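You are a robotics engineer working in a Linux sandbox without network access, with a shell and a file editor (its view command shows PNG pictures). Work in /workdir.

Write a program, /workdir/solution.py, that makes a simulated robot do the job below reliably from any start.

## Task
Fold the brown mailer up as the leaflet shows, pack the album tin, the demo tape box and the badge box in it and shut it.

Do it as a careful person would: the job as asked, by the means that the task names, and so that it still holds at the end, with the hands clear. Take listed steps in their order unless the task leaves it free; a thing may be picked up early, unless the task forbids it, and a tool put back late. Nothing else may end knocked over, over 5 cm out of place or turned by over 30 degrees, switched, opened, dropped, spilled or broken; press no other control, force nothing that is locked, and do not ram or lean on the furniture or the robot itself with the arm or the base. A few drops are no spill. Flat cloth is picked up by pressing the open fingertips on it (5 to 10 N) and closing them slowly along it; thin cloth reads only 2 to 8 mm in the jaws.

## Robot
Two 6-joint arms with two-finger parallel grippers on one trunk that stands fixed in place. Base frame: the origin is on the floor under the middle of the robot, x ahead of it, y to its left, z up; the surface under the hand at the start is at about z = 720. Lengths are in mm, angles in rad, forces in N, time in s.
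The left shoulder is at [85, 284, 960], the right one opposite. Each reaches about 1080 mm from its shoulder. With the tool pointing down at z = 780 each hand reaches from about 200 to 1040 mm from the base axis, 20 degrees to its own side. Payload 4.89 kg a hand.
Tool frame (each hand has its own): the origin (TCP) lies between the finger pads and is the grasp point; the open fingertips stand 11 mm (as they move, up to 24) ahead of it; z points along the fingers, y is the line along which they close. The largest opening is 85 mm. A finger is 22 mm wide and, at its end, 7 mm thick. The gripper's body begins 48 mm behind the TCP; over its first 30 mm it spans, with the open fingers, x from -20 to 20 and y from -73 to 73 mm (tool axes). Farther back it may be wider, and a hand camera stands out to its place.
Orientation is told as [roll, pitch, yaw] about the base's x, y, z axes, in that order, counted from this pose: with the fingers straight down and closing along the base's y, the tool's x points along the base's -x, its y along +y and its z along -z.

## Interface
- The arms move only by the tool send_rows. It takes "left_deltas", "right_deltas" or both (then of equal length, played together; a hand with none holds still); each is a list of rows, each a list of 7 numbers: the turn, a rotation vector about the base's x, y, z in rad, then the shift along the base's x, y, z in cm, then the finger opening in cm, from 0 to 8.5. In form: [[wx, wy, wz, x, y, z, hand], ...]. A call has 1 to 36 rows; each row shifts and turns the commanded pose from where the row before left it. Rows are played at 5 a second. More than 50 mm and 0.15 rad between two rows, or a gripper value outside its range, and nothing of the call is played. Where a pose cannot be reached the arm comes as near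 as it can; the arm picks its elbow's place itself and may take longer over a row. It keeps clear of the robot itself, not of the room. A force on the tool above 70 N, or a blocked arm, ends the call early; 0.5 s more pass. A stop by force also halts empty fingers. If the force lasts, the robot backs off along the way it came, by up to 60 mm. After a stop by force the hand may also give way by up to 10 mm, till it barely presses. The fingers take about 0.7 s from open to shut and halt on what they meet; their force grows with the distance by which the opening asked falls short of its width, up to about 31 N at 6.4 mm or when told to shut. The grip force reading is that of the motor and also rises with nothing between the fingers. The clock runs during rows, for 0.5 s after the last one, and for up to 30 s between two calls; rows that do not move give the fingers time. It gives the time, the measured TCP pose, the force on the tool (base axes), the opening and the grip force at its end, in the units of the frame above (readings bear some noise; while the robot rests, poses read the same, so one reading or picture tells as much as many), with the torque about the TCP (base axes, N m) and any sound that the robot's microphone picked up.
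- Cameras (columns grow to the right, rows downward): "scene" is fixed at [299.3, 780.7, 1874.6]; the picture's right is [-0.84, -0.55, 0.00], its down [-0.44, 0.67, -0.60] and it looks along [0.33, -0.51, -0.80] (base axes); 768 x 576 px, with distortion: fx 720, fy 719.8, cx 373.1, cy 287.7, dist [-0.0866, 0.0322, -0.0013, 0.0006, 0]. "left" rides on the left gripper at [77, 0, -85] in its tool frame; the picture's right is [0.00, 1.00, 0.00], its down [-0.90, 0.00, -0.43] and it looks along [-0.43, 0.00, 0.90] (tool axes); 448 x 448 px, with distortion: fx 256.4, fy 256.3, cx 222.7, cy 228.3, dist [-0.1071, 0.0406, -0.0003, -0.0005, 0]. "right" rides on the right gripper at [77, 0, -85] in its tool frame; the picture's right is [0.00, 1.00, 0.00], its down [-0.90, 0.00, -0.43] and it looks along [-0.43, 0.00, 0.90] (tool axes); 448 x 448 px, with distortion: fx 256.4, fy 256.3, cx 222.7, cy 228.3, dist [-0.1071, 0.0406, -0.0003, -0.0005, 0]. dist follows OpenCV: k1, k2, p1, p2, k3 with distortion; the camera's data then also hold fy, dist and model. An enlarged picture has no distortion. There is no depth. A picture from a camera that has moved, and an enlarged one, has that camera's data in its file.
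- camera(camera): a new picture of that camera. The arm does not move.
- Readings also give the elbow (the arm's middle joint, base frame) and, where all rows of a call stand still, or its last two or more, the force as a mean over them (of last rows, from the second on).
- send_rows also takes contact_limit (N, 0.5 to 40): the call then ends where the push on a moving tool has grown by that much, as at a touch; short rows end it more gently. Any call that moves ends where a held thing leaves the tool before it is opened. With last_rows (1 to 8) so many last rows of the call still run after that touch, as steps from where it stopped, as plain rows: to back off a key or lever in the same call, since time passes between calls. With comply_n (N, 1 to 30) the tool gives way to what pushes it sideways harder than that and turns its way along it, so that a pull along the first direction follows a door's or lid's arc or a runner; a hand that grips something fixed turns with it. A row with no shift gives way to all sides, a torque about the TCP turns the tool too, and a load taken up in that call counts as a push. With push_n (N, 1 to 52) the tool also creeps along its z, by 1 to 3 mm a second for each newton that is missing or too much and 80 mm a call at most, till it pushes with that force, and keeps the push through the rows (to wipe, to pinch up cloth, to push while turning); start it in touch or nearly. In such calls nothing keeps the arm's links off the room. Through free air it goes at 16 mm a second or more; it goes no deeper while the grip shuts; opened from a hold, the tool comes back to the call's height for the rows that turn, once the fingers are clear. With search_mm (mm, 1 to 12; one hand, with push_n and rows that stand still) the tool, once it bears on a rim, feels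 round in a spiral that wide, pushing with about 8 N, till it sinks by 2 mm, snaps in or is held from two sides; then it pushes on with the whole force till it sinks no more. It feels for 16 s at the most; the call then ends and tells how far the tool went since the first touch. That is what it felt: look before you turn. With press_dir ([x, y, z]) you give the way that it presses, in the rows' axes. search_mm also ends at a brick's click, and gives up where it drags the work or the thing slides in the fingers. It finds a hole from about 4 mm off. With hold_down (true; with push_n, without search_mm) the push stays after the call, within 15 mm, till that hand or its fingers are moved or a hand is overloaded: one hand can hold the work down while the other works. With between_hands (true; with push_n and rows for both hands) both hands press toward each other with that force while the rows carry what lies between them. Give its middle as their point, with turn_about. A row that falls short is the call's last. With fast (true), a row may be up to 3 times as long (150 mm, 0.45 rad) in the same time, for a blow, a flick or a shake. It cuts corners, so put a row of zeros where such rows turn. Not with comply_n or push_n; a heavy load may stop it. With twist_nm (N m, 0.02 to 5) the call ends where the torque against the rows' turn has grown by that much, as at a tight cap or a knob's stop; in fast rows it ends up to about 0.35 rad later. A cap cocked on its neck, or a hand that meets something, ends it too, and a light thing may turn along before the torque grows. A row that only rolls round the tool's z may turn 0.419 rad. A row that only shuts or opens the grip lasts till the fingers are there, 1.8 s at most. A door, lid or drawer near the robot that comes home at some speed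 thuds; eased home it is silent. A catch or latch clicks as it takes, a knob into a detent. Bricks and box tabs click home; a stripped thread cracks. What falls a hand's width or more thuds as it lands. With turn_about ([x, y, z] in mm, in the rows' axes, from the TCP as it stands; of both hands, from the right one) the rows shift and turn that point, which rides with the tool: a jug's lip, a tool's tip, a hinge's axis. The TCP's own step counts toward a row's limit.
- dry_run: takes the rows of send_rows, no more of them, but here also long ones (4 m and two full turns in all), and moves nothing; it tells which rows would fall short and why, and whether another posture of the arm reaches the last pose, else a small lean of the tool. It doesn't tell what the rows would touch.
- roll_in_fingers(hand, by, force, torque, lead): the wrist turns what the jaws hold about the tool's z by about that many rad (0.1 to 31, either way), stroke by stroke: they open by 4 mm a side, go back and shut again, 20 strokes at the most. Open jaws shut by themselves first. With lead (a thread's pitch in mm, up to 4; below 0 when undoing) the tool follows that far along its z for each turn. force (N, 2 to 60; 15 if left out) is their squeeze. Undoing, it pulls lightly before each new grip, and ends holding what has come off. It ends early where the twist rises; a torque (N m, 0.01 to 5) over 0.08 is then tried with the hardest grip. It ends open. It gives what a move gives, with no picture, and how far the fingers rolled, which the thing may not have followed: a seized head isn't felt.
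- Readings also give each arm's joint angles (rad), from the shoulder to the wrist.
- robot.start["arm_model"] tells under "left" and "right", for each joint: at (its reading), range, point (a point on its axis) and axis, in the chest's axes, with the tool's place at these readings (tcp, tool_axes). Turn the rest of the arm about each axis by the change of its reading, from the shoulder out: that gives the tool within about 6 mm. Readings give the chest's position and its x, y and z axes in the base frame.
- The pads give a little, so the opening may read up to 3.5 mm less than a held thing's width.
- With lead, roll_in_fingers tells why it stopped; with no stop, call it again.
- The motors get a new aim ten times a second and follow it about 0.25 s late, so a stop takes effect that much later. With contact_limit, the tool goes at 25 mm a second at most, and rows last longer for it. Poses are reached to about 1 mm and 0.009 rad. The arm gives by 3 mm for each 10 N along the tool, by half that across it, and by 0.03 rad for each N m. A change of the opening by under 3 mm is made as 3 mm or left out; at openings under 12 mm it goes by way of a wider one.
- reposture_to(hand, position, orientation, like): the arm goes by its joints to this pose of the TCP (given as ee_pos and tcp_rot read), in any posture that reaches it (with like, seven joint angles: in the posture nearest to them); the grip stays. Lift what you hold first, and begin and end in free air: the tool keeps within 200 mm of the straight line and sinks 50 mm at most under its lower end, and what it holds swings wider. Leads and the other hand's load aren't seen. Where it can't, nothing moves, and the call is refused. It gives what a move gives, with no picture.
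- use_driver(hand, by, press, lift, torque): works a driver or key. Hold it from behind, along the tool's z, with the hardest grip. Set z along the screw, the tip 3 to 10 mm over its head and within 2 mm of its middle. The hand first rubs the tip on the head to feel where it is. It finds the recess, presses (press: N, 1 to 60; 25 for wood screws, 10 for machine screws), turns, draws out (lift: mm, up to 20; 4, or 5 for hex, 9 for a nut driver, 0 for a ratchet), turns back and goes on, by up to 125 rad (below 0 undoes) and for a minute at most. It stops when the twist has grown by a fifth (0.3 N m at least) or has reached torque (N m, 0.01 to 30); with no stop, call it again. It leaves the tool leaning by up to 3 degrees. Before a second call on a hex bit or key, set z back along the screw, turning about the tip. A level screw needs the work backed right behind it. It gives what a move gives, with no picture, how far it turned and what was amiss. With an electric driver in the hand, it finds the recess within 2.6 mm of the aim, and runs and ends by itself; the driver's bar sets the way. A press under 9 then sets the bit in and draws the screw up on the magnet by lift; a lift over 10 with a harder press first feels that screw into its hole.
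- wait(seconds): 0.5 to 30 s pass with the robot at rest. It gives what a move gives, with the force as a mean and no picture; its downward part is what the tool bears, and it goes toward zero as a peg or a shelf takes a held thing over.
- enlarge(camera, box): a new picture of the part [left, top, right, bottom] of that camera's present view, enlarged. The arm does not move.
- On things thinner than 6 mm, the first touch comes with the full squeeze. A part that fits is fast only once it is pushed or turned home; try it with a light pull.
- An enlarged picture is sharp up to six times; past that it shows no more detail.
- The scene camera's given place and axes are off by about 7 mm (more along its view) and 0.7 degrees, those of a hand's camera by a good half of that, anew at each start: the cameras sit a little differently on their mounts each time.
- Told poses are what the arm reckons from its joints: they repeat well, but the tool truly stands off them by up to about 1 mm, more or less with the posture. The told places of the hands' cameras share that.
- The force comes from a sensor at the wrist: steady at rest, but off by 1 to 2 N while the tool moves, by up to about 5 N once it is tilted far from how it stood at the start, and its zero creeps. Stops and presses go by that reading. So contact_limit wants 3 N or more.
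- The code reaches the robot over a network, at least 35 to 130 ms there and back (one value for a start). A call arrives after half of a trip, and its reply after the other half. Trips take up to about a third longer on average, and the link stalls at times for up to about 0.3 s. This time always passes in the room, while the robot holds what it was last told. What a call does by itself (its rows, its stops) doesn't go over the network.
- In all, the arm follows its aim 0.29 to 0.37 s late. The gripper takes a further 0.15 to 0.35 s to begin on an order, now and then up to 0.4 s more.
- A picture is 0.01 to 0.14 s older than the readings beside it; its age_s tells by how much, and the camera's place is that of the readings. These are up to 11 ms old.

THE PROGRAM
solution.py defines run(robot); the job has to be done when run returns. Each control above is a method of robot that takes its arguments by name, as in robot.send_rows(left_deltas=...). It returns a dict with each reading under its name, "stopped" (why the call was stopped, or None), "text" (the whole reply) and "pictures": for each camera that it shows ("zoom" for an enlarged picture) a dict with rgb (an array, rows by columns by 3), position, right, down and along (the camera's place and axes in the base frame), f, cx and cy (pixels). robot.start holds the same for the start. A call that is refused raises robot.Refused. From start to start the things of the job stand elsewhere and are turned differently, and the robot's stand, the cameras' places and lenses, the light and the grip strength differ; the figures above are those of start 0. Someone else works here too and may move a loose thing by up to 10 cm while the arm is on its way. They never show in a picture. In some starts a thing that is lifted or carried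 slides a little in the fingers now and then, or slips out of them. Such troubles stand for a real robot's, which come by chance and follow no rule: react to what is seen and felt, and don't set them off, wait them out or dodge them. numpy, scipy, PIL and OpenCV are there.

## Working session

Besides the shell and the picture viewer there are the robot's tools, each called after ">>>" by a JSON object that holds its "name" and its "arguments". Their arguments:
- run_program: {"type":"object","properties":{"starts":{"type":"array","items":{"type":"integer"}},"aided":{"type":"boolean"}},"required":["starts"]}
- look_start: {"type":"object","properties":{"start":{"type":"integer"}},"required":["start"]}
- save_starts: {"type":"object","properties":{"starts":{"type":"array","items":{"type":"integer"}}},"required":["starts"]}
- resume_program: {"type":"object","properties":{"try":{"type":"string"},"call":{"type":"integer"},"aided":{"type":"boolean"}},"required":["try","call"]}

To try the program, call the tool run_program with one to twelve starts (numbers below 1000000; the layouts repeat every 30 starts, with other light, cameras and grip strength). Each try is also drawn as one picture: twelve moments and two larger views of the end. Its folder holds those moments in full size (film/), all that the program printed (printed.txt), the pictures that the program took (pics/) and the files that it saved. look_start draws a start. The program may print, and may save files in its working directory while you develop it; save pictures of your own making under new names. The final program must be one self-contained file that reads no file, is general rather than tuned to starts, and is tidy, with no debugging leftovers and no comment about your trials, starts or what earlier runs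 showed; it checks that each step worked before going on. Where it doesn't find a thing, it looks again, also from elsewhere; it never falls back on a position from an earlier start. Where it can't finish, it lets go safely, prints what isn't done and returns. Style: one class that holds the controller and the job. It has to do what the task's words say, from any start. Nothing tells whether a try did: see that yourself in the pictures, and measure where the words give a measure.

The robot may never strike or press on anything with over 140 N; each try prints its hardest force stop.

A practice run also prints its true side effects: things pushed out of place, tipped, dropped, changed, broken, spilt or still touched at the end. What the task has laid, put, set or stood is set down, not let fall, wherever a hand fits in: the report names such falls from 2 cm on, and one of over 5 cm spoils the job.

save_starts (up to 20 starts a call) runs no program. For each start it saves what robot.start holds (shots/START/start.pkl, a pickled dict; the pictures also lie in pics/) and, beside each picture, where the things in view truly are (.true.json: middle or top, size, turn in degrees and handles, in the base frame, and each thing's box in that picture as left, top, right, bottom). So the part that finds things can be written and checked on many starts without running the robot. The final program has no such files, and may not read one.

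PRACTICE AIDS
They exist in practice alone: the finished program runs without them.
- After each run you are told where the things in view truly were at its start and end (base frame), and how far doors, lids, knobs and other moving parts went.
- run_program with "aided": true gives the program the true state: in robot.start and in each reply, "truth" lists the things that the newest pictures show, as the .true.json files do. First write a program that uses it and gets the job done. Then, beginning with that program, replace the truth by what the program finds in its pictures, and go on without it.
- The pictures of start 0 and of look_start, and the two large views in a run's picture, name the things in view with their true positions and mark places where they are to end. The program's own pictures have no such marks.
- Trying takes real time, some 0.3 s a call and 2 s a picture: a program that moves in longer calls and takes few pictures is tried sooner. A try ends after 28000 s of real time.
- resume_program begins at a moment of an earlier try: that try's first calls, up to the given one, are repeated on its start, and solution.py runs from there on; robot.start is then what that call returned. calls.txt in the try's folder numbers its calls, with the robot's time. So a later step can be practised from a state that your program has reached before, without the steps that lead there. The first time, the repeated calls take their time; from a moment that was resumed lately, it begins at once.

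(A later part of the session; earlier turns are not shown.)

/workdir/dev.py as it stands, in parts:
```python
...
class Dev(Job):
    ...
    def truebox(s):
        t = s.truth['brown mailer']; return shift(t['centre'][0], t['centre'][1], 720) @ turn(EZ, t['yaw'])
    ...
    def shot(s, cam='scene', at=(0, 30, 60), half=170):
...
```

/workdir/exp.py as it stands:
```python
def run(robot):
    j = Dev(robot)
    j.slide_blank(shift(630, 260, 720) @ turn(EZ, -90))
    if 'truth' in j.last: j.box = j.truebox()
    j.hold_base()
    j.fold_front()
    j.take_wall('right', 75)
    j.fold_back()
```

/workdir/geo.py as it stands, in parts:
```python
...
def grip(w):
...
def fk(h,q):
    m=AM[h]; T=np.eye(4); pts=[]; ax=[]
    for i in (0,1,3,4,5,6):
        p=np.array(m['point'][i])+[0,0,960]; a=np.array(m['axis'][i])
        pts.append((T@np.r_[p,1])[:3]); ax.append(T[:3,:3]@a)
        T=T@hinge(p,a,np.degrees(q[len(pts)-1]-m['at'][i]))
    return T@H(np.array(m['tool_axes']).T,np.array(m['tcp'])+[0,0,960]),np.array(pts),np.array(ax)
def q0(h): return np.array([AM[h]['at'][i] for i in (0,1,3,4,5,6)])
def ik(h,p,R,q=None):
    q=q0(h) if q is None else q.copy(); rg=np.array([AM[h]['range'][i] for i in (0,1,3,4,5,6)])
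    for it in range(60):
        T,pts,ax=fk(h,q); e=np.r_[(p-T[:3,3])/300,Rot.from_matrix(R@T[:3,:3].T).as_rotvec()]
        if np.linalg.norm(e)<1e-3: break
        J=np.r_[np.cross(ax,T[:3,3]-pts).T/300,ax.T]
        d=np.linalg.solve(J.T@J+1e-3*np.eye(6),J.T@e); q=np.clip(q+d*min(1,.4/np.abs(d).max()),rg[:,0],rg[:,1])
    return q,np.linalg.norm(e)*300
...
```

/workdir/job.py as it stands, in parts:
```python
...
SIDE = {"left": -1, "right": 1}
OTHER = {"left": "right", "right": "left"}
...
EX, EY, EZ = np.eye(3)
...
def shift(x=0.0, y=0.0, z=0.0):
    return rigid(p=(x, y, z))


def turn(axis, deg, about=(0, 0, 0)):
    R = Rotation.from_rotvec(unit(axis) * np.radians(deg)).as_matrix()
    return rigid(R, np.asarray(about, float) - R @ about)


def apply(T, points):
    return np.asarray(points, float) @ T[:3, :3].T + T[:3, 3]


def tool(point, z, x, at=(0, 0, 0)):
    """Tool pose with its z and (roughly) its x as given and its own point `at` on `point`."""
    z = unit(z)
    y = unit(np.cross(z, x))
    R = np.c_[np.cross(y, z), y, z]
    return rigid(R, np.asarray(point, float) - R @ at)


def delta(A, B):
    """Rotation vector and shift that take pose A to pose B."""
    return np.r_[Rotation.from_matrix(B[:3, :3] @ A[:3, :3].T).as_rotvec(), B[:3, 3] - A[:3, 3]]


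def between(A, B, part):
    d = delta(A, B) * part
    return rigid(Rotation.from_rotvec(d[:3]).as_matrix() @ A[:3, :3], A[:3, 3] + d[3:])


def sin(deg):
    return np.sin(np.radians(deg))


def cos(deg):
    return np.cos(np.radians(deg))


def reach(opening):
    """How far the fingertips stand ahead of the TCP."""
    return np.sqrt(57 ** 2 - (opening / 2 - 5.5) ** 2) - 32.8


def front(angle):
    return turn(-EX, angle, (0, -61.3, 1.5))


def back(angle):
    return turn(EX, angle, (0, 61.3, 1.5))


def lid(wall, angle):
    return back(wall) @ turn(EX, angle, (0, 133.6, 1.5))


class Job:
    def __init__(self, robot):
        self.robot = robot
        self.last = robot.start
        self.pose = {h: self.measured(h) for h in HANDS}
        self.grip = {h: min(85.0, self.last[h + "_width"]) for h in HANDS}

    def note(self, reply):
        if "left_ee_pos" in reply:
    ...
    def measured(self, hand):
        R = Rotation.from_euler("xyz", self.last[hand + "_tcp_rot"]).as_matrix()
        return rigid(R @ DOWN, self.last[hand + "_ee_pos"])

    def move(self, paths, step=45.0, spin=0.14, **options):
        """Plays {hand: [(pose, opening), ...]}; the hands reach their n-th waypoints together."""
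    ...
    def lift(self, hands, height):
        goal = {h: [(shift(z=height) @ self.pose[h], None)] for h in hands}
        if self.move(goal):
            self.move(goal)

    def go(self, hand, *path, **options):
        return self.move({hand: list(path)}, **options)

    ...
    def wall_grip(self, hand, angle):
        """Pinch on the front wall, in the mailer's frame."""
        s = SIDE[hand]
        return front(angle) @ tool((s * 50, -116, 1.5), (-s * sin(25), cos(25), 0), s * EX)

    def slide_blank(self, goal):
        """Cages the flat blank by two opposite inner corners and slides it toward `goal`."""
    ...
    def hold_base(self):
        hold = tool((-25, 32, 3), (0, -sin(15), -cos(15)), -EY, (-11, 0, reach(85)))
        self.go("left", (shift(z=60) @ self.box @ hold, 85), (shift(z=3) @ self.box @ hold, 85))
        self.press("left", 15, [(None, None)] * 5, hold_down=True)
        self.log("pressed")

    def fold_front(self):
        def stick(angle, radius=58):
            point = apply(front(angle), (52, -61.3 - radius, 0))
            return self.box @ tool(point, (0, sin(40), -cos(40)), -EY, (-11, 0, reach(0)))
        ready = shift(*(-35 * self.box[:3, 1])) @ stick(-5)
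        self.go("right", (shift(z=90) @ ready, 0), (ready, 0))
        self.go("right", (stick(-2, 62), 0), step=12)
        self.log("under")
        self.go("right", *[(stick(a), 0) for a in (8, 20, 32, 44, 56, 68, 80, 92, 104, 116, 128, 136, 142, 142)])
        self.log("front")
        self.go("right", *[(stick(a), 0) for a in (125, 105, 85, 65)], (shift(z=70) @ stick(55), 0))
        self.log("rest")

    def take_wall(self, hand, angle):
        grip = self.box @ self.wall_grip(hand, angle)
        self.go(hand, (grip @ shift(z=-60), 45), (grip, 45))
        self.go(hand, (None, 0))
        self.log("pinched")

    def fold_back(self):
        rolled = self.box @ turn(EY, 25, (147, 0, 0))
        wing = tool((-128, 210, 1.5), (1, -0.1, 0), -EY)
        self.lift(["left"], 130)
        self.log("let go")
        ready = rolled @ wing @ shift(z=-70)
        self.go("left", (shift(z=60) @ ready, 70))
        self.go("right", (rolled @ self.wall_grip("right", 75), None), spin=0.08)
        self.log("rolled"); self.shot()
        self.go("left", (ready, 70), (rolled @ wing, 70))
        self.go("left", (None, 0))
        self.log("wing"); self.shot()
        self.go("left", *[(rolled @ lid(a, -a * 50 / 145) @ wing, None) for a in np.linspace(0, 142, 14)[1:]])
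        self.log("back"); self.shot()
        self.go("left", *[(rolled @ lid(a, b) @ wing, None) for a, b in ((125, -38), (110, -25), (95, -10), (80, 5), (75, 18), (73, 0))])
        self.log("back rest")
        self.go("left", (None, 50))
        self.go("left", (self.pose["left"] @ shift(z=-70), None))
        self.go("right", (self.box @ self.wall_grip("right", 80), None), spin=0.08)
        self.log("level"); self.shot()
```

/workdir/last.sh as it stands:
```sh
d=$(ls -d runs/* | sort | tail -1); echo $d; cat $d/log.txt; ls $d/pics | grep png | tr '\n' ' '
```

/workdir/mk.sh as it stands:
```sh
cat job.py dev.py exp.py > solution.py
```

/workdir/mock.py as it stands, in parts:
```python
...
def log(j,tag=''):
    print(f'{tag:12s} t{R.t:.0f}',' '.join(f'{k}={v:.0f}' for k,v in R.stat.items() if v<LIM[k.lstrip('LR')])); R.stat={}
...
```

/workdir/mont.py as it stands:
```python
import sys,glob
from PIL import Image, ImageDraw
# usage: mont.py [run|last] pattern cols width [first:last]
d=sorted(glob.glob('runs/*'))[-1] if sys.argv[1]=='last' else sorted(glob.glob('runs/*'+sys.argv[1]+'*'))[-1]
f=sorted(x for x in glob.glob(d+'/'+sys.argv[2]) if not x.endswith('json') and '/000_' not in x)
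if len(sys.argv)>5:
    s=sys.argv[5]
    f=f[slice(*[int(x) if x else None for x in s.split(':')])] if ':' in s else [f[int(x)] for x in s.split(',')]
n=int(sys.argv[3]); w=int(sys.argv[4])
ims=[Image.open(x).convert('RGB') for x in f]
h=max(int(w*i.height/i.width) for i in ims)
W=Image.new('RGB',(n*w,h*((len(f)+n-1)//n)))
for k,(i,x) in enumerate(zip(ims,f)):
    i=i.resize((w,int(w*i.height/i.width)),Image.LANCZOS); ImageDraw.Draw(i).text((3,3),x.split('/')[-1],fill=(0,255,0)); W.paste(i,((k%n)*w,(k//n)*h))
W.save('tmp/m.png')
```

>>> {"name": "run_program", "arguments": {"starts": [0], "aided": true}}

```text
start 0: the program ran to its end; ended at 50 s after 26 calls; force stops 0; side effects: band box front is still touched; picture: runs/014_start0/film.png
truly, at the start (base frame, mm): brown mailer middle [718.0, 236.0, 721.0], turned -103.0 degrees; album tin middle [639.0, -85.0, 728.0], turned 43.0 degrees; brown mailer inside top [721.0, 235.0, 723.0], turned -103.0 degrees; demo tape box middle [808.0, -11.0, 728.0], turned -162.0 degrees; badge box middle [939.0, -36.0, 728.0], turned -79.0 degrees; brown mailer left front ear middle [651.0, 373.0, 721.0], turned to -0.0 degrees (shut 90.0, open 0.0); red-dot key middle [678.0, -305.0, 730.0], turned -87.0 degrees; brown mailer front wall middle [623.0, 259.0, 721.0], turned to 0.0 degrees (shut 90.0, open 0.0); brown mailer right inner wall middle [669.0, 33.0, 721.0], turned to 0.0 degrees (shut 90.0, open 0.0); black-dot key middle [673.0, -370.0, 730.0], turned -92.0 degrees; brown mailer right wall top middle [678.0, 71.0, 721.0], turned to 0.0 degrees (shut 90.0, open 0.0); brown mailer left outer wall middle [748.0, 362.0, 721.0], turned to 0.0 degrees (shut 90.0, open 0.0); purple-dot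 key middle [848.0, -305.0, 730.0], turned -88.0 degrees; brown mailer right front ear middle [596.0, 144.0, 721.0], turned to -0.0 degrees (shut 90.0, open 0.0); brown mailer left wall top middle [757.0, 401.0, 721.0], turned to 0.0 degrees (shut 90.0, open 0.0); brown mailer left inner wall middle [766.0, 439.0, 721.0], turned to 0.0 degrees (shut 90.0, open 0.0)
truly, at the end (base frame, mm): brown mailer middle [641.0, 255.0, 723.0], turned -88.0 degrees; album tin middle [639.0, -85.0, 728.0], turned 43.0 degrees; brown mailer inside top [645.0, 255.0, 724.0], turned -88.0 degrees; demo tape box middle [808.0, -11.0, 728.0], turned -162.0 degrees; badge box middle [939.0, -36.0, 728.0], turned -79.0 degrees; brown mailer front wall middle [573.0, 253.0, 758.0], turned to 79.6 degrees (shut 90.0, open 0.0); brown mailer right front ear middle [577.0, 135.0, 758.0], turned to -1.1 degrees (shut 90.0, open 0.0); brown mailer right outer wall middle [646.0, 125.0, 724.0], turned to 0.3 degrees (shut 90.0, open 0.0); brown mailer right wall top middle [647.0, 85.0, 725.0], turned to 1.1 degrees (shut 90.0, open 0.0); brown mailer back wall middle [724.0, 259.0, 752.0], turned to 53.6 degrees (shut 90.0, open 0.0); brown mailer left front ear middle [567.0, 370.0, 756.0], turned to -1.0 degrees (shut 90.0, open 0.0); brown mailer right back ear middle [727.0, 141.0, 752.0], turned to 0.3 degrees (shut 90.0, open 0.0); brown mailer left lid wing middle [780.0, 371.0, 826.0], turned to 1.4 degrees (shut 90.0, open 0.0); brown mailer tuck flap middle [846.0, 265.0, 896.0], turned to 0.0 degrees (shut 90.0, open 0.0); brown mailer right inner wall middle [649.0, 46.0, 727.0], turned to 1.2 degrees (shut 90.0, open 0.0); brown mailer left outer wall middle [635.0, 385.0,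 722.0], turned to 0.9 degrees (shut 90.0, open 0.0)
truly, parts that move: brown mailer left front ear turns from 90 (shut) to 0 (open) degrees: -0 at the start, -3.6 to -0 on the way, -1 at the end; brown mailer front wall turns from 90 (shut) to 0 (open) degrees: 0 at the start, -0.1 to 136.7 on the way, 79.6 at the end; brown mailer right inner wall turns from 90 (shut) to 0 (open) degrees: 0 at the start, 0 to 7.7 on the way, 1.2 at the end; brown mailer right wall top turns from 90 (shut) to 0 (open) degrees: 0 at the start, 0 to 11.4 on the way, 1.1 at the end; brown mailer left outer wall turns from 90 (shut) to 0 (open) degrees: 0 at the start, 0 to 0.9 on the way, 0.9 at the end; brown mailer right front ear turns from 90 (shut) to 0 (open) degrees: -0 at the start, -3.6 to -0 on the way, -1.1 at the end; brown mailer left wall top turns from 90 (shut) to 0 (open) degrees: 0 at the start, 0 to 0 on the way, 0 at the end; brown mailer left inner wall turns from 90 (shut) to 0 (open) degrees: 0 at the start, 0 to 0 on the way, 0 at the end
```

```bash
cd /workdir && sh last.sh; python3 mont.py last 'pics/*zoom.png' 2 600
```

```text
runs/014_start0
#2 caged t4 M[-0,0,2],-103,0
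#3 slid t9 RF[1,2,3] Rerr2 M[1,9,2],-87,0
#4 off t11 M[2,8,2],-87,0
#6 pressed t14 LF[1,-4,15] M[-0,0,1],-87,0
#8 under t18 LF[1,-2,14] RF[1,-3,-1] M[0,1,1],-87,0 F=6
#9 front t21 LF[1,1,15] Lerr2 RF[-0,-3,4] Rerr2 M[1,3,1],-86,0 F=137 rfe=-4 lfe=-4
#10 rest t23 LF[0,0,15] Lerr2 M[1,3,1],-86,0 F=69 rfe=-1 lfe=-1
#12 pinched t29 LF[0,-1,15] Lerr2 RF[-1,2,-1] Rerr2 Rw3.1 M[1,2,1],-86,0 F=74
#13 let go t30 Lerr7 Rw3.1 M[2,1,2],-87,0
#15 rolled t34 Lerr7 RF[-0,-1,3] Rw3.1 M[17,1,59],-87,21 Ro=2 Rt=11 Ri=8 B=-1 rbe=1
#18 wing t38 Lerr7 Lw2.7 RF[-1,-1,3] Rw3.1 M[17,1,59],-87,21 lw=4 B=0
#20 back t42 LF[-9,6,4] Lerr6 Lw3.7 RF[8,-10,-1] Rerr4 Rw3.1 M[23,-2,57],-89,20 F=78 lid=-38 rw=1 B=133 rbe=-3
#22 back rest t44 LF[-3,0,0] Lerr7 Lw2.7 RF[3,-3,-1] Rw3.1 M[24,3,58],-90,20 lid=-4 Rt=9 B=74 rbe=-1
#25 level t50 Lerr7 RF[2,0,3] Rerr2 Rw3.1 M[3,3,3],-88,1 F=80 Ro=0 Rt=1 B=54 rbe=0 lw=1 Ri=1
000_left.png 000_right.png 000_scene.png 021_zoom.png 024_zoom.png 027_zoom.png 033_zoom.png 
```

View /workdir/tmp/m.png

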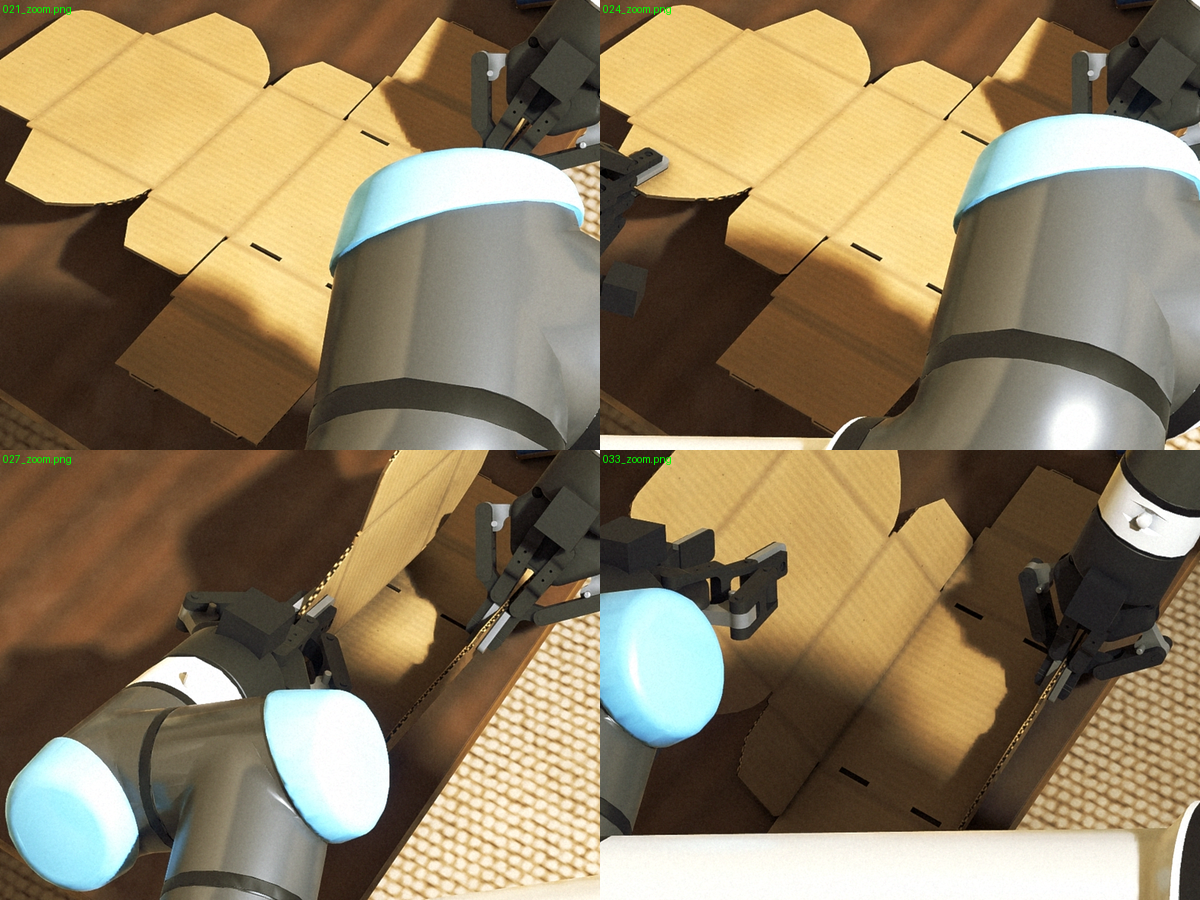

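```bash
cd /workdir && python3 - <<'E'
s=open('job.py').read()
s=s.replace('''        if self.move(goal):
            self.move(goal)
''','''        if self.move(goal):
            self.move(goal)
        for h in hands:
            self.pose[h] = self.measured(h)
''')
s=s.replace('''def front(angle):''','''def poke(point, normal, z, x):
    """Pose of the shut fingertips, lying against a plane at `point` from the side of its `normal`."""
    T = tool(point, z, x, (0, 0, reach(0)))
    n = T[:3, :3].T @ normal
    return shift(*(np.asarray(normal) * (11 * abs(n[0]) + 7 * abs(n[1])))) @ T


def front(angle):''')
a=s.index('    def fold_front'); b=s.index('    def take_wall')
s=s[:a]+'''    def fold_front(self):
        def stick(angle, radius=58):
            T = front(angle)
            return self.box @ poke(apply(T, (52, -61.3 - radius, 0)), -T[:3, 2], (0, sin(40), -cos(40)), -EY)
        ready = shift(*(-35 * self.box[:3, 1])) @ stick(-5, 68)
        self.go("right", (shift(z=90) @ ready, 0), (ready, 0))
        self.go("right", (stick(-2, 68), 0), step=12)
        self.log("under")
        self.go("right", *[(stick(a, np.interp(a, (0, 70), (68, 57))), 0) for a in (8, 20, 32, 44, 56, 68, 80, 92, 104, 116, 128)])
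        self.log("front")
        for a in (140, 150, 158, 164):
            self.go("right", (stick(a), 0)); self.log("front")
        self.go("right", *[(stick(a), 0) for a in (145, 125, 105, 85, 65)], (shift(z=70) @ stick(55), 0))
        self.log("rest")

'''+s[b:]
a=s.index('        self.go("left", *[(rolled @ lid(a, -a'); b=s.index('        self.go("left", (None, 50))')
s=s[:a]+'''        self.go("left", *[(rolled @ lid(a, -a * 50 / 145) @ wing, None) for a in np.linspace(0, 130, 12)[1:]])
        self.log("back")
        for a, b in ((140, -48), (150, -55), (158, -60), (164, -64)):
            self.go("left", (rolled @ lid(a, b) @ wing, None)); self.log("back")
        self.go("left", *[(rolled @ lid(a, b) @ wing, None) for a, b in ((150, -55), (135, -45), (120, -30), (105, -12), (90, 8), (80, 28), (72, 45))])
        self.log("lid fwd")
        self.go("left", *[(rolled @ lid(a, b) @ wing, None) for a, b in ((76, 25), (80, 10))])
        self.log("back rest")
'''+s[b:]
s=s.replace("self.wall_grip(\"right\", 75)","self.wall_grip(\"right\", 80)").replace('self.log("rolled"); self.shot()','self.log("rolled")').replace('self.log("wing"); self.shot()','self.log("wing")')
open('job.py','w').write(s)
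E
sed -i "s/j.take_wall('right', 75)/j.take_wall('right', 80)/" exp.py
sh mk.sh; python3 mock.py 0
```

```text
caged        t4 Lz=0 Rz=0
slid         t9 Lz=0 Rz=0
off          t10 Lz=0 Rz=0
pressed      t13 Lz=6
under        t17 
front        t19 grip=19
front        t20 grip=13
front        t21 grip=14
front        t22 grip=17
front        t23 grip=20
rest         t25 grip=12
pinched      t29 
let go       t30 
rolled       t34 
wing         t36 
back         t39 
back         t40 
back         t41 
back         t42 
back         t42 
lid fwd      t45 
back rest    t46 
level        t50 
```

>>> {"name": "run_program", "arguments": {"starts": [0], "aided": true}}

```text
start 0: the program ran to its end; ended at 57 s after 32 calls; force stops 0; side effects: band box front is still touched; picture: runs/015_start0/film.png
truly, at the start (base frame, mm): brown mailer middle [718.0, 236.0, 721.0], turned -103.0 degrees; album tin middle [639.0, -85.0, 728.0], turned 43.0 degrees; brown mailer inside top [721.0, 235.0, 723.0], turned -103.0 degrees; demo tape box middle [808.0, -11.0, 728.0], turned -162.0 degrees; badge box middle [939.0, -36.0, 728.0], turned -79.0 degrees; brown mailer left front ear middle [651.0, 373.0, 721.0], turned to -0.0 degrees (shut 90.0, open 0.0); red-dot key middle [678.0, -305.0, 730.0], turned -87.0 degrees; brown mailer front wall middle [623.0, 259.0, 721.0], turned to 0.0 degrees (shut 90.0, open 0.0); brown mailer right inner wall middle [669.0, 33.0, 721.0], turned to 0.0 degrees (shut 90.0, open 0.0); black-dot key middle [673.0, -370.0, 730.0], turned -92.0 degrees; brown mailer right wall top middle [678.0, 71.0, 721.0], turned to 0.0 degrees (shut 90.0, open 0.0); brown mailer left outer wall middle [748.0, 362.0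, 721.0], turned to 0.0 degrees (shut 90.0, open 0.0); purple-dot key middle [848.0, -305.0, 730.0], turned -88.0 degrees; brown mailer right front ear middle [596.0, 144.0, 721.0], turned to -0.0 degrees (shut 90.0, open 0.0); brown mailer left wall top middle [757.0, 401.0, 721.0], turned to 0.0 degrees (shut 90.0, open 0.0); brown mailer left inner wall middle [766.0, 439.0, 721.0], turned to 0.0 degrees (shut 90.0, open 0.0)
truly, at the end (base frame, mm): brown mailer middle [639.0, 255.0, 722.0], turned -87.0 degrees; album tin middle [639.0, -85.0, 728.0], turned 43.0 degrees; brown mailer inside top [643.0, 256.0, 724.0], turned -87.0 degrees; demo tape box middle [808.0, -11.0, 728.0], turned -162.0 degrees; badge box middle [939.0, -36.0, 728.0], turned -79.0 degrees; brown mailer front wall middle [571.0, 252.0, 758.0], turned to 79.8 degrees (shut 90.0, open 0.0); brown mailer right front ear middle [569.0, 136.0, 756.0], turned to -16.4 degrees (shut 90.0, open 0.0); brown mailer right outer wall middle [645.0, 126.0, 725.0], turned to 3.1 degrees (shut 90.0, open 0.0); brown mailer tuck flap middle [746.0, 262.0, 942.0], turned to -0.0 degrees (shut 90.0, open 0.0); brown mailer right wall top middle [647.0, 86.0, 727.0], turned to 1.2 degrees (shut 90.0, open 0.0); brown mailer back wall middle [712.0, 259.0, 757.0], turned to 70.9 degrees (shut 90.0, open 0.0); brown mailer left lid wing middle [727.0, 370.0, 850.0], turned to 0.9 degrees (shut 90.0, open 0.0); brown mailer right back ear middle [719.0, 142.0, 755.0], turned to -4.8 degrees (shut 90.0, open 0.0); brown mailer left front ear middle [558.0, 368.0, 755.0], turned to -16.4 degrees (shut 90.0, open 0.0); brown mailer right inner wall middle [649.0, 47.0, 731.0], turned to 1.2 degrees (shut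 90.0, open 0.0); brown mailer lid middle [733.0, 261.0, 850.0], turned to 10.5 degrees (shut 90.0, open 0.0)
truly, parts that move: brown mailer left front ear turns from 90 (shut) to 0 (open) degrees: -0 at the start, -35.2 to -0 on the way, -16.4 at the end; brown mailer front wall turns from 90 (shut) to 0 (open) degrees: 0 at the start, -0.1 to 149.6 on the way, 79.8 at the end; brown mailer right inner wall turns from 90 (shut) to 0 (open) degrees: 0 at the start, 0 to 5.9 on the way, 1.2 at the end; brown mailer right wall top turns from 90 (shut) to 0 (open) degrees: 0 at the start, 0 to 7.6 on the way, 1.2 at the end; brown mailer left outer wall turns from 90 (shut) to 0 (open) degrees: 0 at the start, -1.9 to 0.5 on the way, -1.9 at the end; brown mailer right front ear turns from 90 (shut) to 0 (open) degrees: -0 at the start, -35.2 to -0 on the way, -16.4 at the end; brown mailer left wall top turns from 90 (shut) to 0 (open) degrees: 0 at the start, 0 to 0 on the way, 0 at the end; brown mailer left inner wall turns from 90 (shut) to 0 (open) degrees: 0 at the start, 0 to 0 on the way, 0 at the end
```

```bash
cd /workdir && sh last.sh
```

```text
runs/015_start0
#2 caged t5 M[-0,0,2],-103,0
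#3 slid t9 RF[1,2,3] Rerr2 M[1,9,2],-87,0
#4 off t11 M[2,8,2],-87,0
#6 pressed t14 LF[2,-5,14] M[-0,0,1],-87,0
#8 under t18 LF[2,-1,13] RF[0,-4,-1] M[1,2,1],-86,0 F=8
#9 front t21 LF[0,-0,16] RF[-1,-3,-1] M[1,2,1],-86,0 F=125
#10 front t22 LF[0,-0,15] RF[0,-5,1] Rerr2 M[1,2,1],-86,0 F=137 rfe=-3 lfe=-3
#11 front t23 LF[0,1,15] RF[1,-8,7] Rerr5 M[1,2,1],-86,0 F=142 rfe=-13 lfe=-13
#12 front t24 LF[0,2,14] Lerr2 RF[3,-11,12] Rerr8 M[1,2,1],-86,0 F=146 rfe=-23 lfe=-23
#13 front t25 LF[0,2,14] Lerr2 RF[2,-12,16] Rerr10 M[1,2,1],-86,0 F=150 rfe=-35 lfe=-35
#14 rest t27 LF[0,1,15] Lerr2 M[1,2,1],-86,0 F=80 rfe=-16 lfe=-16
#16 pinched t32 LF[0,-2,16] RF[-2,3,-0] Rw3.1 M[1,1,1],-86,0 F=79
#17 let go t33 Rw2.7 M[2,-0,2],-87,0
#19 rolled t38 Rw2.7 M[17,1,62],-87,24 Ro=11 Rt=6 Ri=5 rbe=1
#21 wing t41 Lw2.7 Rw2.7 M[16,0,62],-87,25
#22 back t44 LF[-3,5,3] Lerr3 Lw3.7 RF[3,-7,-4] Rerr3 Rw3.1 M[15,-3,60],-86,25 B=122 lid=-32 rw=1 rbe=-14
#23 back t45 LF[-3,5,4] Lerr3 Lw3.7 RF[3,-7,-4] Rerr2 Rw3.1 M[15,-3,59],-86,25 lid=-34 B=131
#24 back t46 LF[-4,5,6] Lerr4 Lw3.7 RF[3,-7,-5] Rerr3 Rw3.1 M[15,-4,56],-86,24 F=77 lid=-36 lbe=-2 Ro=14 B=138 Lo=-2
#25 back t47 LF[-3,5,7] Lerr4 Lw4.4 RF[4,-8,-6] Rerr4 Rw3.1 M[14,-5,53],-86,24 F=76 lid=-33 lbe=-7 Ro=15 B=141
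#26 back t48 LF[-3,6,8] Lerr5 Lw4.4 RF[3,-8,-6] Rerr4 Rw3.1 M[14,-5,50],-86,23 F=74 lid=-30 lbe=-12 Ro=17 B=143
#27 lid fwd t51 LF[-0,-3,1] Lw3.1 Rw3.1 M[18,3,60],-89,24 F=79 lbe=-1 Ro=8 lid=35 Rt=8 B=80
#28 back rest t52 LF[-3,0,0] Lw2.7 RF[2,-3,-1] Rw3.1 M[19,1,62],-88,24 F=82 lid=10 rbe=-8
#31 level t57 Rerr2 Rw2.7 M[3,1,2],-87,0 F=80 Ro=3 Rt=1 B=71 rbe=-5 Ri=1
000_left.png 000_right.png 000_scene.png 040_zoom.png 
```

```bash
cd /workdir
tail -4 runs/015_start0/calls.txt; python3 - <<'E'
s=open('job.py').read()
s=s.replace('''class Job:''','''def ear(wall, side, angle):
    return wall @ turn((0, -side, 0), angle, (90 * side, 0, 1.5))


class Job:''')
s+='''
    def carry(self, box, angle):
        """The holder's waypoint that puts the mailer at `box` with its front wall at `angle`."""
        return box @ front(angle) @ self.hold, None

    def fold_ears(self, hand):
        s = SIDE[hand]
        for wall, row in ((front(84), -1), (back(72), 1)):
            def stick(angle):
                T = ear(wall, s, angle)
                point = apply(T, (s * (90 + np.interp(angle, (0, 60), (48, 42))), row * (61.3 + 16), 0))
                return self.box @ poke(point, -T[:3, 2], (-s * cos(40), 0, -sin(40)), -EY), 0
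            ready = shift(*(row * 18 * self.box[:3, 1])) @ stick(-18)[0]
            away = shift(*(s * 45 * self.box[:3, 0] + 20 * EZ))
            self.go(hand, (away @ ready, 0), (ready, 0), *[stick(a) for a in (-18, 0, 20, 40, 60, 80, 100, 120, 135, 150, 160, 168, 168)])
            self.log("ear")
            self.go(hand, *[stick(a) for a in (145, 120, 95, 70)], (away @ stick(70)[0], 0))
            self.log("ear rest")

    def fold_side(self, hand):
        s, holder = SIDE[hand], OTHER[hand]

        def jaws(out, height, slope, opening):
            """The outer fingertip's edge at that place, the tool sloping inward."""
            T = tool((s * out, 0, height), (-s * cos(slope), 0, -sin(slope)), -EY)
            lower = np.sign(T[:3, 1] @ (s, 0, -1))
            return self.box @ T @ shift(0, -lower * opening / 2, -reach(opening)), opening

        self.move({holder: [self.carry(self.box @ turn(EY, -s * 14, (-s * 93, 0, 0)), 84)], hand: [jaws(275, 70, 35, 0)]})
        self.go(hand, jaws(275, 32, 35, 0), jaws(222, 32, 35, 0))
        self.log("under")
        self.move({holder: [self.carry(self.box, 84)], hand: [jaws(200, 45, 35, 0), jaws(150, 55, 35, 0), jaws(104, 55, 35, 0)]}, step=20)
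        self.log("outer up"); self.shot()
        self.go(hand, *[jaws(104, 55, 35, w) for w in (10, 20, 30, 40, 50, 60, 66)])
        self.log("opened")
        self.go(hand, jaws(102, 55, 50, 66), jaws(100, 55, 70, 62), jaws(98, 55, 90, 58))
        self.log("over"); self.shot()
        self.go(hand, jaws(97, 45, 90, 54), jaws(96, 35, 90, 46), jaws(96, 25, 90, 36), step=5)
        self.log("deep"); self.shot()
        self.go(hand, jaws(96, 23, 90, 26), jaws(96, 21, 90, 18), step=3)
        self.log("near")
        self.go(hand, (jaws(95, 20, 90, 9.3)[0], 0))
        self.log("shut"); self.shot()
        self.go(hand, (None, 36))
        self.log("open")
        self.lift([hand], 90)
        self.log("off"); self.shot()
'''
open('job.py','w').write(s)
E
cat > exp.py <<'E'
def run(robot):
    j = Dev(robot)
    j.grip['right'] = 0
    if type(robot).__name__ == 'Mock':
        j.box = shift(630, 260, 720) @ turn(EZ, -90); j.take_wall('right', 80)
        j.go('left', (j.box @ tool((-200, 90, 140), EX, EZ), 50)); j.log('setup')
    j.hold = np.linalg.inv(j.box @ front(80)) @ j.pose['right']
    j.move({'right': [j.carry(j.box, 84)], 'left': [(j.box @ tool((-230, 0, 130), (cos(40), 0, -sin(40)), -EY), 0)]})
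    j.log('ready')
    j.fold_ears('left')
    j.shot()
    j.fold_side('left')
E
sh mk.sh; python3 mock.py 0
```

```text
29 53.9 s send_rows
30 55.0 s send_rows
31 57.0 s send_rows
32 57.1 s enlarge
pinched      t4 
setup        t8 
ready        t11 
ear          t15 Lz=9
ear rest     t17 
ear          t22 Lz=3
ear rest     t23 
under        t26 
outer up     t28 
opened       t30 
over         t32 
deep         t34 
near         t35 
shut         t36 
open         t37 
off          t38 /workdir/solution.py:127: UserWarning: Gimbal lock detected. Setting third angle to zero since it is not possible to uniquely determine all angles.
  stopped = self.note(self.robot.send_rows(**args, **options))["stopped"]
```

```bash
cd /workdir && python3 - <<'E'
s=open('job.py').read()
s=s.replace("row * (61.3 + 16), 0))","row * (61.3 + np.interp(angle, (-18, 70), (27, 17))), 0))")
open('job.py','w').write(s)
E
sh mk.sh; python3 mock.py 0 2>&1 | grep ear
```

```text
ear          t15 
ear rest     t17 
ear          t21 
ear rest     t23 
near         t35 
```

>>> {"name": "resume_program", "arguments": {"try": "015_start0", "call": 31, "aided": true}}

```text
start 0: the program ran to its end; ended at 98 s after 23 calls; force stops 0; side effects: band box front is still touched; band box left inner is still touched; picture: runs/016_start0/film.png
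truly, at the start (base frame, mm): brown mailer middle [718.0, 236.0, 721.0], turned -103.0 degrees; album tin middle [639.0, -85.0, 728.0], turned 43.0 degrees; brown mailer inside top [721.0, 235.0, 723.0], turned -103.0 degrees; demo tape box middle [808.0, -11.0, 728.0], turned -162.0 degrees; badge box middle [939.0, -36.0, 728.0], turned -79.0 degrees; brown mailer left front ear middle [651.0, 373.0, 721.0], turned to -0.0 degrees (shut 90.0, open 0.0); red-dot key middle [678.0, -305.0, 730.0], turned -87.0 degrees; brown mailer front wall middle [623.0, 259.0, 721.0], turned to 0.0 degrees (shut 90.0, open 0.0); brown mailer right inner wall middle [669.0, 33.0, 721.0], turned to 0.0 degrees (shut 90.0, open 0.0); black-dot key middle [673.0, -370.0, 730.0], turned -92.0 degrees; brown mailer right wall top middle [678.0, 71.0, 721.0], turned to 0.0 degrees (shut 90.0, open 0.0); brown mailer left outer wall middle [748.0, 362.0, 721.0], turned to 0.0 degrees (shut 90.0, open 0.0); purple-dot key middle [848.0, -305.0, 730.0], turned -88.0 degrees; brown mailer right front ear middle [596.0, 144.0, 721.0], turned to -0.0 degrees (shut 90.0, open 0.0); brown mailer left wall top middle [757.0, 401.0, 721.0], turned to 0.0 degrees (shut 90.0, open 0.0); brown mailer left inner wall middle [766.0, 439.0, 721.0], turned to 0.0 degrees (shut 90.0, open 0.0)
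truly, at the end (base frame, mm): brown mailer middle [639.0, 260.0, 722.0], turned -86.0 degrees; album tin middle [639.0, -85.0, 728.0], turned 43.0 degrees; brown mailer inside top [643.0, 260.0, 724.0], turned -86.0 degrees; demo tape box middle [808.0, -11.0, 728.0], turned -162.0 degrees; badge box middle [939.0, -36.0, 728.0], turned -79.0 degrees; brown mailer front wall middle [573.0, 256.0, 758.0], turned to 82.9 degrees (shut 90.0, open 0.0); brown mailer left inner wall middle [632.0, 380.0, 812.0], turned to 54.2 degrees (shut 90.0, open 0.0); brown mailer right front ear middle [573.0, 139.0, 757.0], turned to -16.7 degrees (shut 90.0, open 0.0); brown mailer left wall top middle [630.0, 402.0, 780.0], turned to 25.6 degrees (shut 90.0, open 0.0); brown mailer left front ear middle [595.0, 349.0, 760.0], turned to 86.2 degrees (shut 90.0, open 0.0); brown mailer left lid wing middle [738.0, 376.0, 846.0], turned to 1.0 degrees (shut 90.0, open 0.0); brown mailer left back ear middle [684.0, 357.0, 765.0], turned to 82.1 degrees (shut 90.0, open 0.0); brown mailer left outer wall middle [632.0, 377.0, 750.0], turned to 49.3 degrees (shut 90.0, open 0.0); brown mailer right outer wall middle [647.0, 130.0, 724.0], turned to 2.8 degrees (shut 90.0, open 0.0); brown mailer lid middle [745.0, 267.0, 846.0], turned to 10.7 degrees (shut 90.0, open 0.0); brown mailer right wall top middle [649.0, 91.0, 726.0], turned to 1.1 degrees (shut 90.0, open 0.0)
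truly, parts that move: brown mailer left front ear turns from 90 (shut) to 0 (open) degrees: -0 at the start, -35.2 to 166.7 on the way, 86.2 at the end; brown mailer front wall turns from 90 (shut) to 0 (open) degrees: 0 at the start, -0.1 to 149.6 on the way, 82.9 at the end; brown mailer right inner wall turns from 90 (shut) to 0 (open) degrees: 0 at the start, 0 to 5.9 on the way, 2 at the end; brown mailer right wall top turns from 90 (shut) to 0 (open) degrees: 0 at the start, 0 to 7.6 on the way, 1.1 at the end; brown mailer left outer wall turns from 90 (shut) to 0 (open) degrees: 0 at the start, -1.9 to 91.8 on the way, 49.3 at the end; brown mailer right front ear turns from 90 (shut) to 0 (open) degrees: -0 at the start, -35.2 to -0 on the way, -16.7 at the end; brown mailer left wall top turns from 90 (shut) to 0 (open) degrees: 0 at the start, 0 to 49.2 on the way, 25.6 at the end; brown mailer left inner wall turns from 90 (shut) to 0 (open) degrees: 0 at the start, 0 to 93.9 on the way, 54.2 at the end
```

```bash
cd /workdir && sh last.sh; python3 mont.py last 'pics/*zoom.png' 3 500
```

```text
runs/016_start0
#1 ready t60 Rw2.7 M[-0,0,2],-87,0 F=84 rfe=-16 Ro=3 Rt=1 B=71 rbe=-5
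#2 ear t65 RF[1,-0,2] Rw3.1 M[-0,0,2],-87,0 lfe=167
#3 ear rest t66 RF[1,-0,2] Rw2.7 M[-0,0,2],-87,0 lfe=86
#4 ear t71 LF[-3,-1,-0] RF[4,0,1] Rerr2 Rw3.1 M[3,2,2],-89,0 lbe=159 lid=10
#5 ear rest t73 Rw2.7 M[-0,0,2],-87,0 lbe=82 lw=1 B=68
#9 under t76 RF[-1,-0,2] Rerr2 Rw2.7 M[5,-0,24],-87,10 Ro=6 Rt=2
#10 outer up t78 LF[-2,-1,-0] Lerr2 RF[2,-0,2] Rw3.1 M[1,-0,2],-88,0 Lt=3 Lo=81 lfe=88 lbe=86 Ro=3 Rt=1 B=67
#12 opened t80 LF[-3,-0,-0] Rw3.1 M[1,-0,2],-88,0 Lt=14 Li=8 Lo=92 lfe=106 lbe=95
#13 over t83 LF[-1,-0,4] Lerr2 Rw3.1 M[-0,0,2],-87,0 Li=45 Lt=49 Lo=90 lfe=92 lbe=98
#15 deep t85 LF[1,-0,11] Lerr5 Rw3.1 M[-0,0,2],-87,0 Lo=88 Li=86 Lt=32 lfe=89 lbe=89
   STOP stopped in row 4 (left hand): the held thing left the tool; the commanded pose is now the measured one
#17 near t87 LF[3,-2,4] Lw51.3 Rerr3 Rw2.7 M[-4,-1,2],-87,0 Li=92 Lt=28
   STOP stopped in row 1 (left hand): the held thing left the tool; the commanded pose is now the measured one
#18 shut t89 LF[8,-2,8] Lw51.3 RF[-3,1,-0] Rerr5 Rw2.7 M[-6,-1,2],-86,1 Li=94 Lt=27
#20 open t96 Rerr4 Rw2.7 M[-5,0,2],-86,0 B=66
   STOP stopped in row 2 (left hand): the held thing left the tool; the commanded pose is now the measured one
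#22 off t97 Rerr4 Rw2.7 M[-5,0,2],-86,0 Li=54 Lt=26 lfe=86 lbe=82 Lo=49
049_scene.png 050_zoom.png 055_zoom.png 058_zoom.png 061_zoom.png 064_zoom.png 069_zoom.png 
```

View /workdir/tmp/m.png

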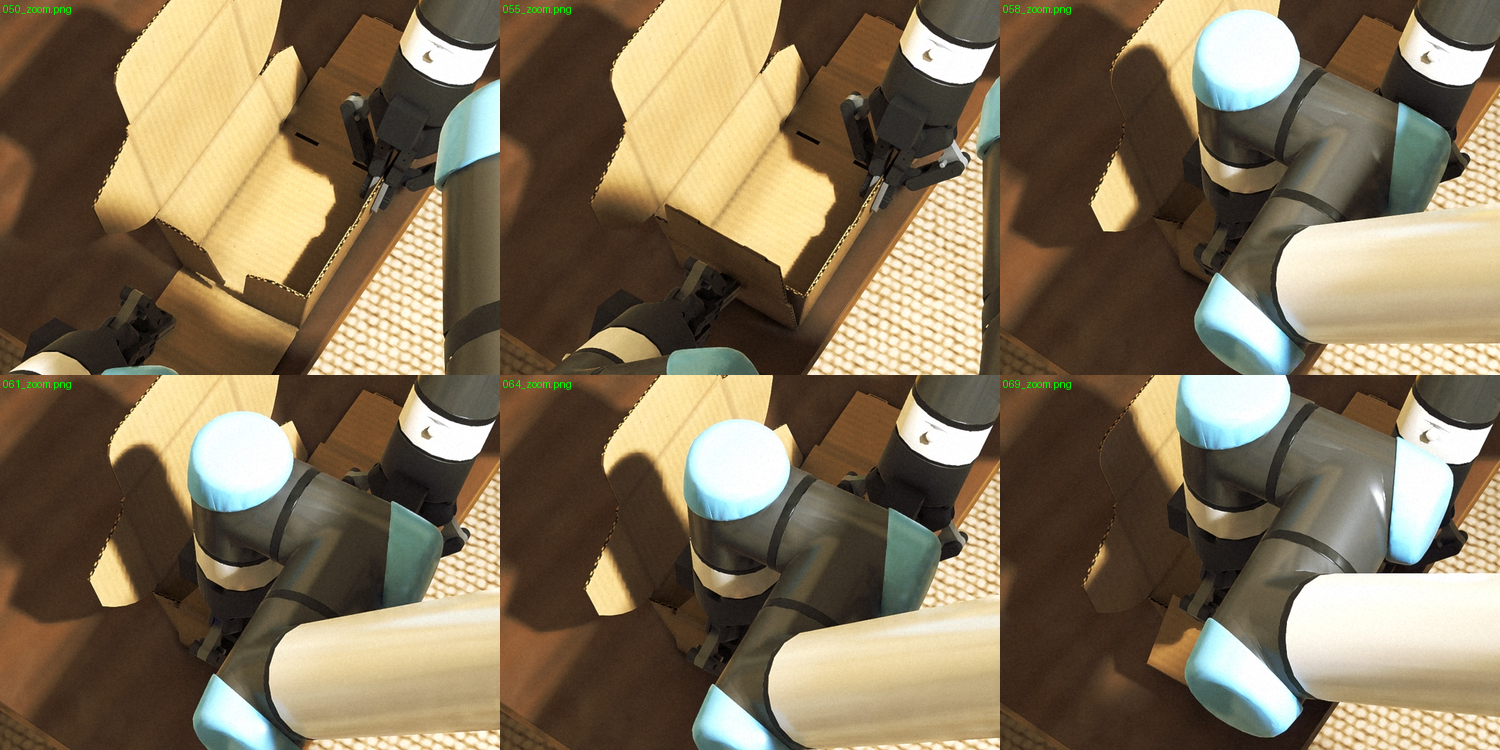

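```bash
cd /workdir
python3 - <<'E'
s=open('job.py').read()
a=s.index('    def fold_back'); b=s.index('    def carry')
s=s[:a]+'''    def fold_back(self):
        def rolled(deg):
            return self.box @ turn(EY, deg, (147, 0, 0))

        wing = tool((-124, 205, 1.5), (cos(20), -sin(20), 0), -EY)
        self.lift(["left"], 130)
        self.hold = np.linalg.inv(self.box @ front(80)) @ self.pose["right"]
        ready = rolled(22) @ wing @ shift(z=-70)
        self.go("left", (shift(z=60) @ ready, 70))
        self.go("right", self.carry(rolled(22), 80), spin=0.08)
        self.log("rolled")
        self.go("left", (ready, 70), (rolled(22) @ wing, 70))
        self.go("left", (None, 0))
        self.log("wing")
        way = [(np.interp(a, (10, 80), (22, 0)), a, np.interp(a, (80, 150), (0, -62))) for a in range(10, 131, 10)]
        self.move({"left": [(rolled(r) @ lid(a, b) @ wing, None) for r, a, b in way],
                   "right": [self.carry(rolled(r), 80) for r, _, _ in way]})
        self.log("back")
        for a, b in ((140, -54), (150, -62), (158, -70), (165, -76), (172, -82)):
            self.go("left", (self.box @ lid(a, b) @ wing, None)); self.log("back")
        self.shot()
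        self.go("left", *[(self.box @ lid(a, b) @ wing, None) for a, b in ((150, -62), (135, -45), (120, -30), (105, -12), (95, 8), (88, 28), (85, 40))])
        self.log("lid fwd")
        self.go("left", *[(self.box @ lid(a, b) @ wing, None) for a, b in ((85, 25), (84, 10))])
        self.log("back rest")
        self.go("left", (None, 50))
        self.go("left", (self.pose["left"] @ shift(z=-60), None))
        self.log("level"); self.shot()

'''+s[b:]
s=s.replace("back(72), 1","back(78), 1")
s=s.replace('''        for a in (140, 150, 158, 164):
            self.go("right", (stick(a), 0)); self.log("front")''','''        for a in (140, 150, 158, 166, 174, 180):
            self.go("right", (stick(a), 0)); self.log("front")''')
s=s.replace("for a in (145, 125, 105, 85, 65)]","for a in (165, 145, 125, 105, 85, 65)]")
s=s.replace("tool((-25, 32, 3)","tool((-30, 36, 3)")
open('job.py','w').write(s)
E
cat > exp.py <<'E'
def run(robot):
    j = Dev(robot)
    j.slide_blank(shift(630, 260, 720) @ turn(EZ, -90))
    if 'truth' in j.last: j.box = j.truebox()
    j.hold_base()
    j.fold_front()
    j.take_wall('right', 80)
    j.fold_back()
    j.move({'right': [j.carry(j.box, 84)], 'left': [(j.box @ tool((-230, 0, 130), (cos(40), 0, -sin(40)), -EY), 0)]})
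    j.log('ready')
    j.fold_ears('left')
    j.fold_side('left')
E
sh mk.sh; python3 mock.py 0 2>&1 | grep =
```

```text
caged        t4 Lz=0 Rz=0
slid         t9 Lz=0 Rz=0
off          t10 Lz=0 Rz=0
pressed      t13 Lz=6
front        t20 grip=17
front        t21 grip=17
front        t22 grip=20
front        t23 Rz=8
front        t24 Rz=3
rest         t26 grip=17
rolled       t36 Lerr=-638 Ldq=-164 Lelb=2 Larmz=-154
wing         t38 Lerr=-637 Lelb=2 Larmz=-154
back         t43 Lerr=-682 Ldq=-238 Lelb=2 Larmz=-153
lid fwd      t49 Lerr=-27 Lj7=-0
back rest    t51 Lj7=3
```

```bash
cd /workdir && cat > t2.py <<'E'
import geo, numpy as np
from job import *
def track(h,poses,q=None):
    q=geo.q0(h) if q is None else q
    cur=geo.fk(h,q)[0]; out=[]
    for T in poses:
        n=int(max(np.linalg.norm(delta(cur,T)[:3])/.14,np.linalg.norm(delta(cur,T)[3:])/45))+1
        for i in range(1,n+1):
            P=between(cur,T,i/n); q2,e=geo.ik(h,P[:3,3],P[:3,:3],q); out.append((e,np.abs(q2-q).max(),*q2)); q=q2
        cur=T
    o=np.array(out)
    return f"err {o[:,0].max():.0f} dq {o[:,1].max():.2f} elb {np.degrees(np.abs(o[:,4]).min()):.0f} sing {np.degrees(np.arcsin(np.abs(np.sin(o[:,6])).min())):.0f} j7 {np.degrees(o[:,7].min()):.0f}..{np.degrees(o[:,7].max()):.0f}"
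if __name__=='__main__':
  for xc,yc in ((610,260),(690,260),(690,330),(650,200)):
    box=shift(xc,yc,720)@turn(EZ,-90)
    rolled=lambda d: box@turn(EY,d,(147,0,0))
    for sl in (-25,-10,0,8):
        wing=tool((-124,205,1.5),(cos(sl),-sin(sl),0),-EY)
        way=[(np.interp(a,(10,80),(22,0)),a,np.interp(a,(80,150),(0,-62))) for a in range(0,171,10)]
        P=[box@tool((-30,36,130),-EZ,-EY),rolled(22)@wing@shift(z=-70)]+[rolled(r)@lid(a,b)@wing for r,a,b in way]+[box@lid(85,40)@wing]
        print(xc,yc,sl,track('left',P))
E
python3 t2.py
```

```text
610 260 -25 err 331 dq 0.84 elb 56 sing 5 j7 -175..-0
610 260 -10 err 268 dq 0.22 elb 66 sing 18 j7 -175..-0
610 260 0 err 209 dq 0.26 elb 58 sing 27 j7 -175..-0
610 260 8 err 148 dq 0.29 elb 42 sing 29 j7 -175..-0
690 260 -25 err 341 dq 1.75 elb 18 sing 3 j7 -175..5
690 260 -10 err 275 dq 0.23 elb 40 sing 16 j7 -175..-0
690 260 0 err 209 dq 0.31 elb 30 sing 24 j7 -175..-0
690 260 8 err 202 dq 0.61 elb 2 sing 25 j7 -175..-0
690 330 -25 err 324 dq 0.63 elb 9 sing 7 j7 -175..-6
690 330 -10 err 265 dq 0.25 elb 32 sing 20 j7 -175..-6
690 330 0 err 209 dq 0.51 elb 7 sing 29 j7 -175..-6
690 330 8 err 696 dq 1.86 elb 2 sing 29 j7 -175..-6
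650 200 -25 err 0 dq 1.46 elb 67 sing 1 j7 -73..14
650 200 -10 err 283 dq 0.26 elb 57 sing 13 j7 -175..5
650 200 0 err 209 dq 0.26 elb 53 sing 21 j7 -175..5
650 200 8 err 126 dq 0.32 elb 33 sing 22 j7 -175..5
```

```bash
cd /workdir && cat > t3.py <<'E'
from t2 import *
for xc,yc in ((610,260),(690,260),(690,330),(650,200)):
    box=shift(xc,yc,720)@turn(EZ,-90)
    rolled=lambda d: box@turn(EY,d,(147,0,0))
    for sl in (-15,-8,0,8):
        wing=tool((-124,205,1.5),(cos(sl),-sin(sl),0),EY)
        way=[(np.interp(a,(10,80),(22,0)),a,np.interp(a,(80,150),(0,-62))) for a in range(0,171,10)]
        P=[box@tool((-30,36,130),-EZ,-EY),box@tool((-170,120,200),(1,0,-1),(1,0,1)),rolled(22)@wing@shift(z=-70)]+[rolled(r)@lid(a,b)@wing for r,a,b in way]+[box@lid(85,40)@wing]
        print(xc,yc,sl,track('left',P))
E
python3 t3.py
```

```text
610 260 -15 err 0 dq 0.28 elb 62 sing 14 j7 -51..153
610 260 -8 err 0 dq 0.19 elb 67 sing 20 j7 -44..141
610 260 0 err 0 dq 0.15 elb 58 sing 27 j7 -35..132
610 260 8 err 0 dq 0.13 elb 41 sing 29 j7 -23..126
690 260 -15 err 0 dq 0.32 elb 33 sing 12 j7 -53..159
690 260 -8 err 0 dq 0.21 elb 42 sing 18 j7 -45..146
690 260 0 err 0 dq 0.15 elb 30 sing 24 j7 -35..135
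690 260 8 err 203 dq 0.24 elb 2 sing 25 j7 -21..128
690 330 -15 err 0 dq 0.25 elb 26 sing 16 j7 -50..148
690 330 -8 err 0 dq 0.18 elb 34 sing 22 j7 -44..137
690 330 0 err 0 dq 0.27 elb 7 sing 29 j7 -35..129
690 330 8 err 696 dq 1.86 elb 2 sing 29 j7 -24..125
650 200 -15 err 0 dq 0.40 elb 51 sing 9 j7 -55..168
650 200 -8 err 0 dq 0.23 elb 59 sing 15 j7 -47..153
650 200 0 err 0 dq 0.16 elb 53 sing 21 j7 -35..140
650 200 8 err 0 dq 0.14 elb 33 sing 22 j7 -19..132
```

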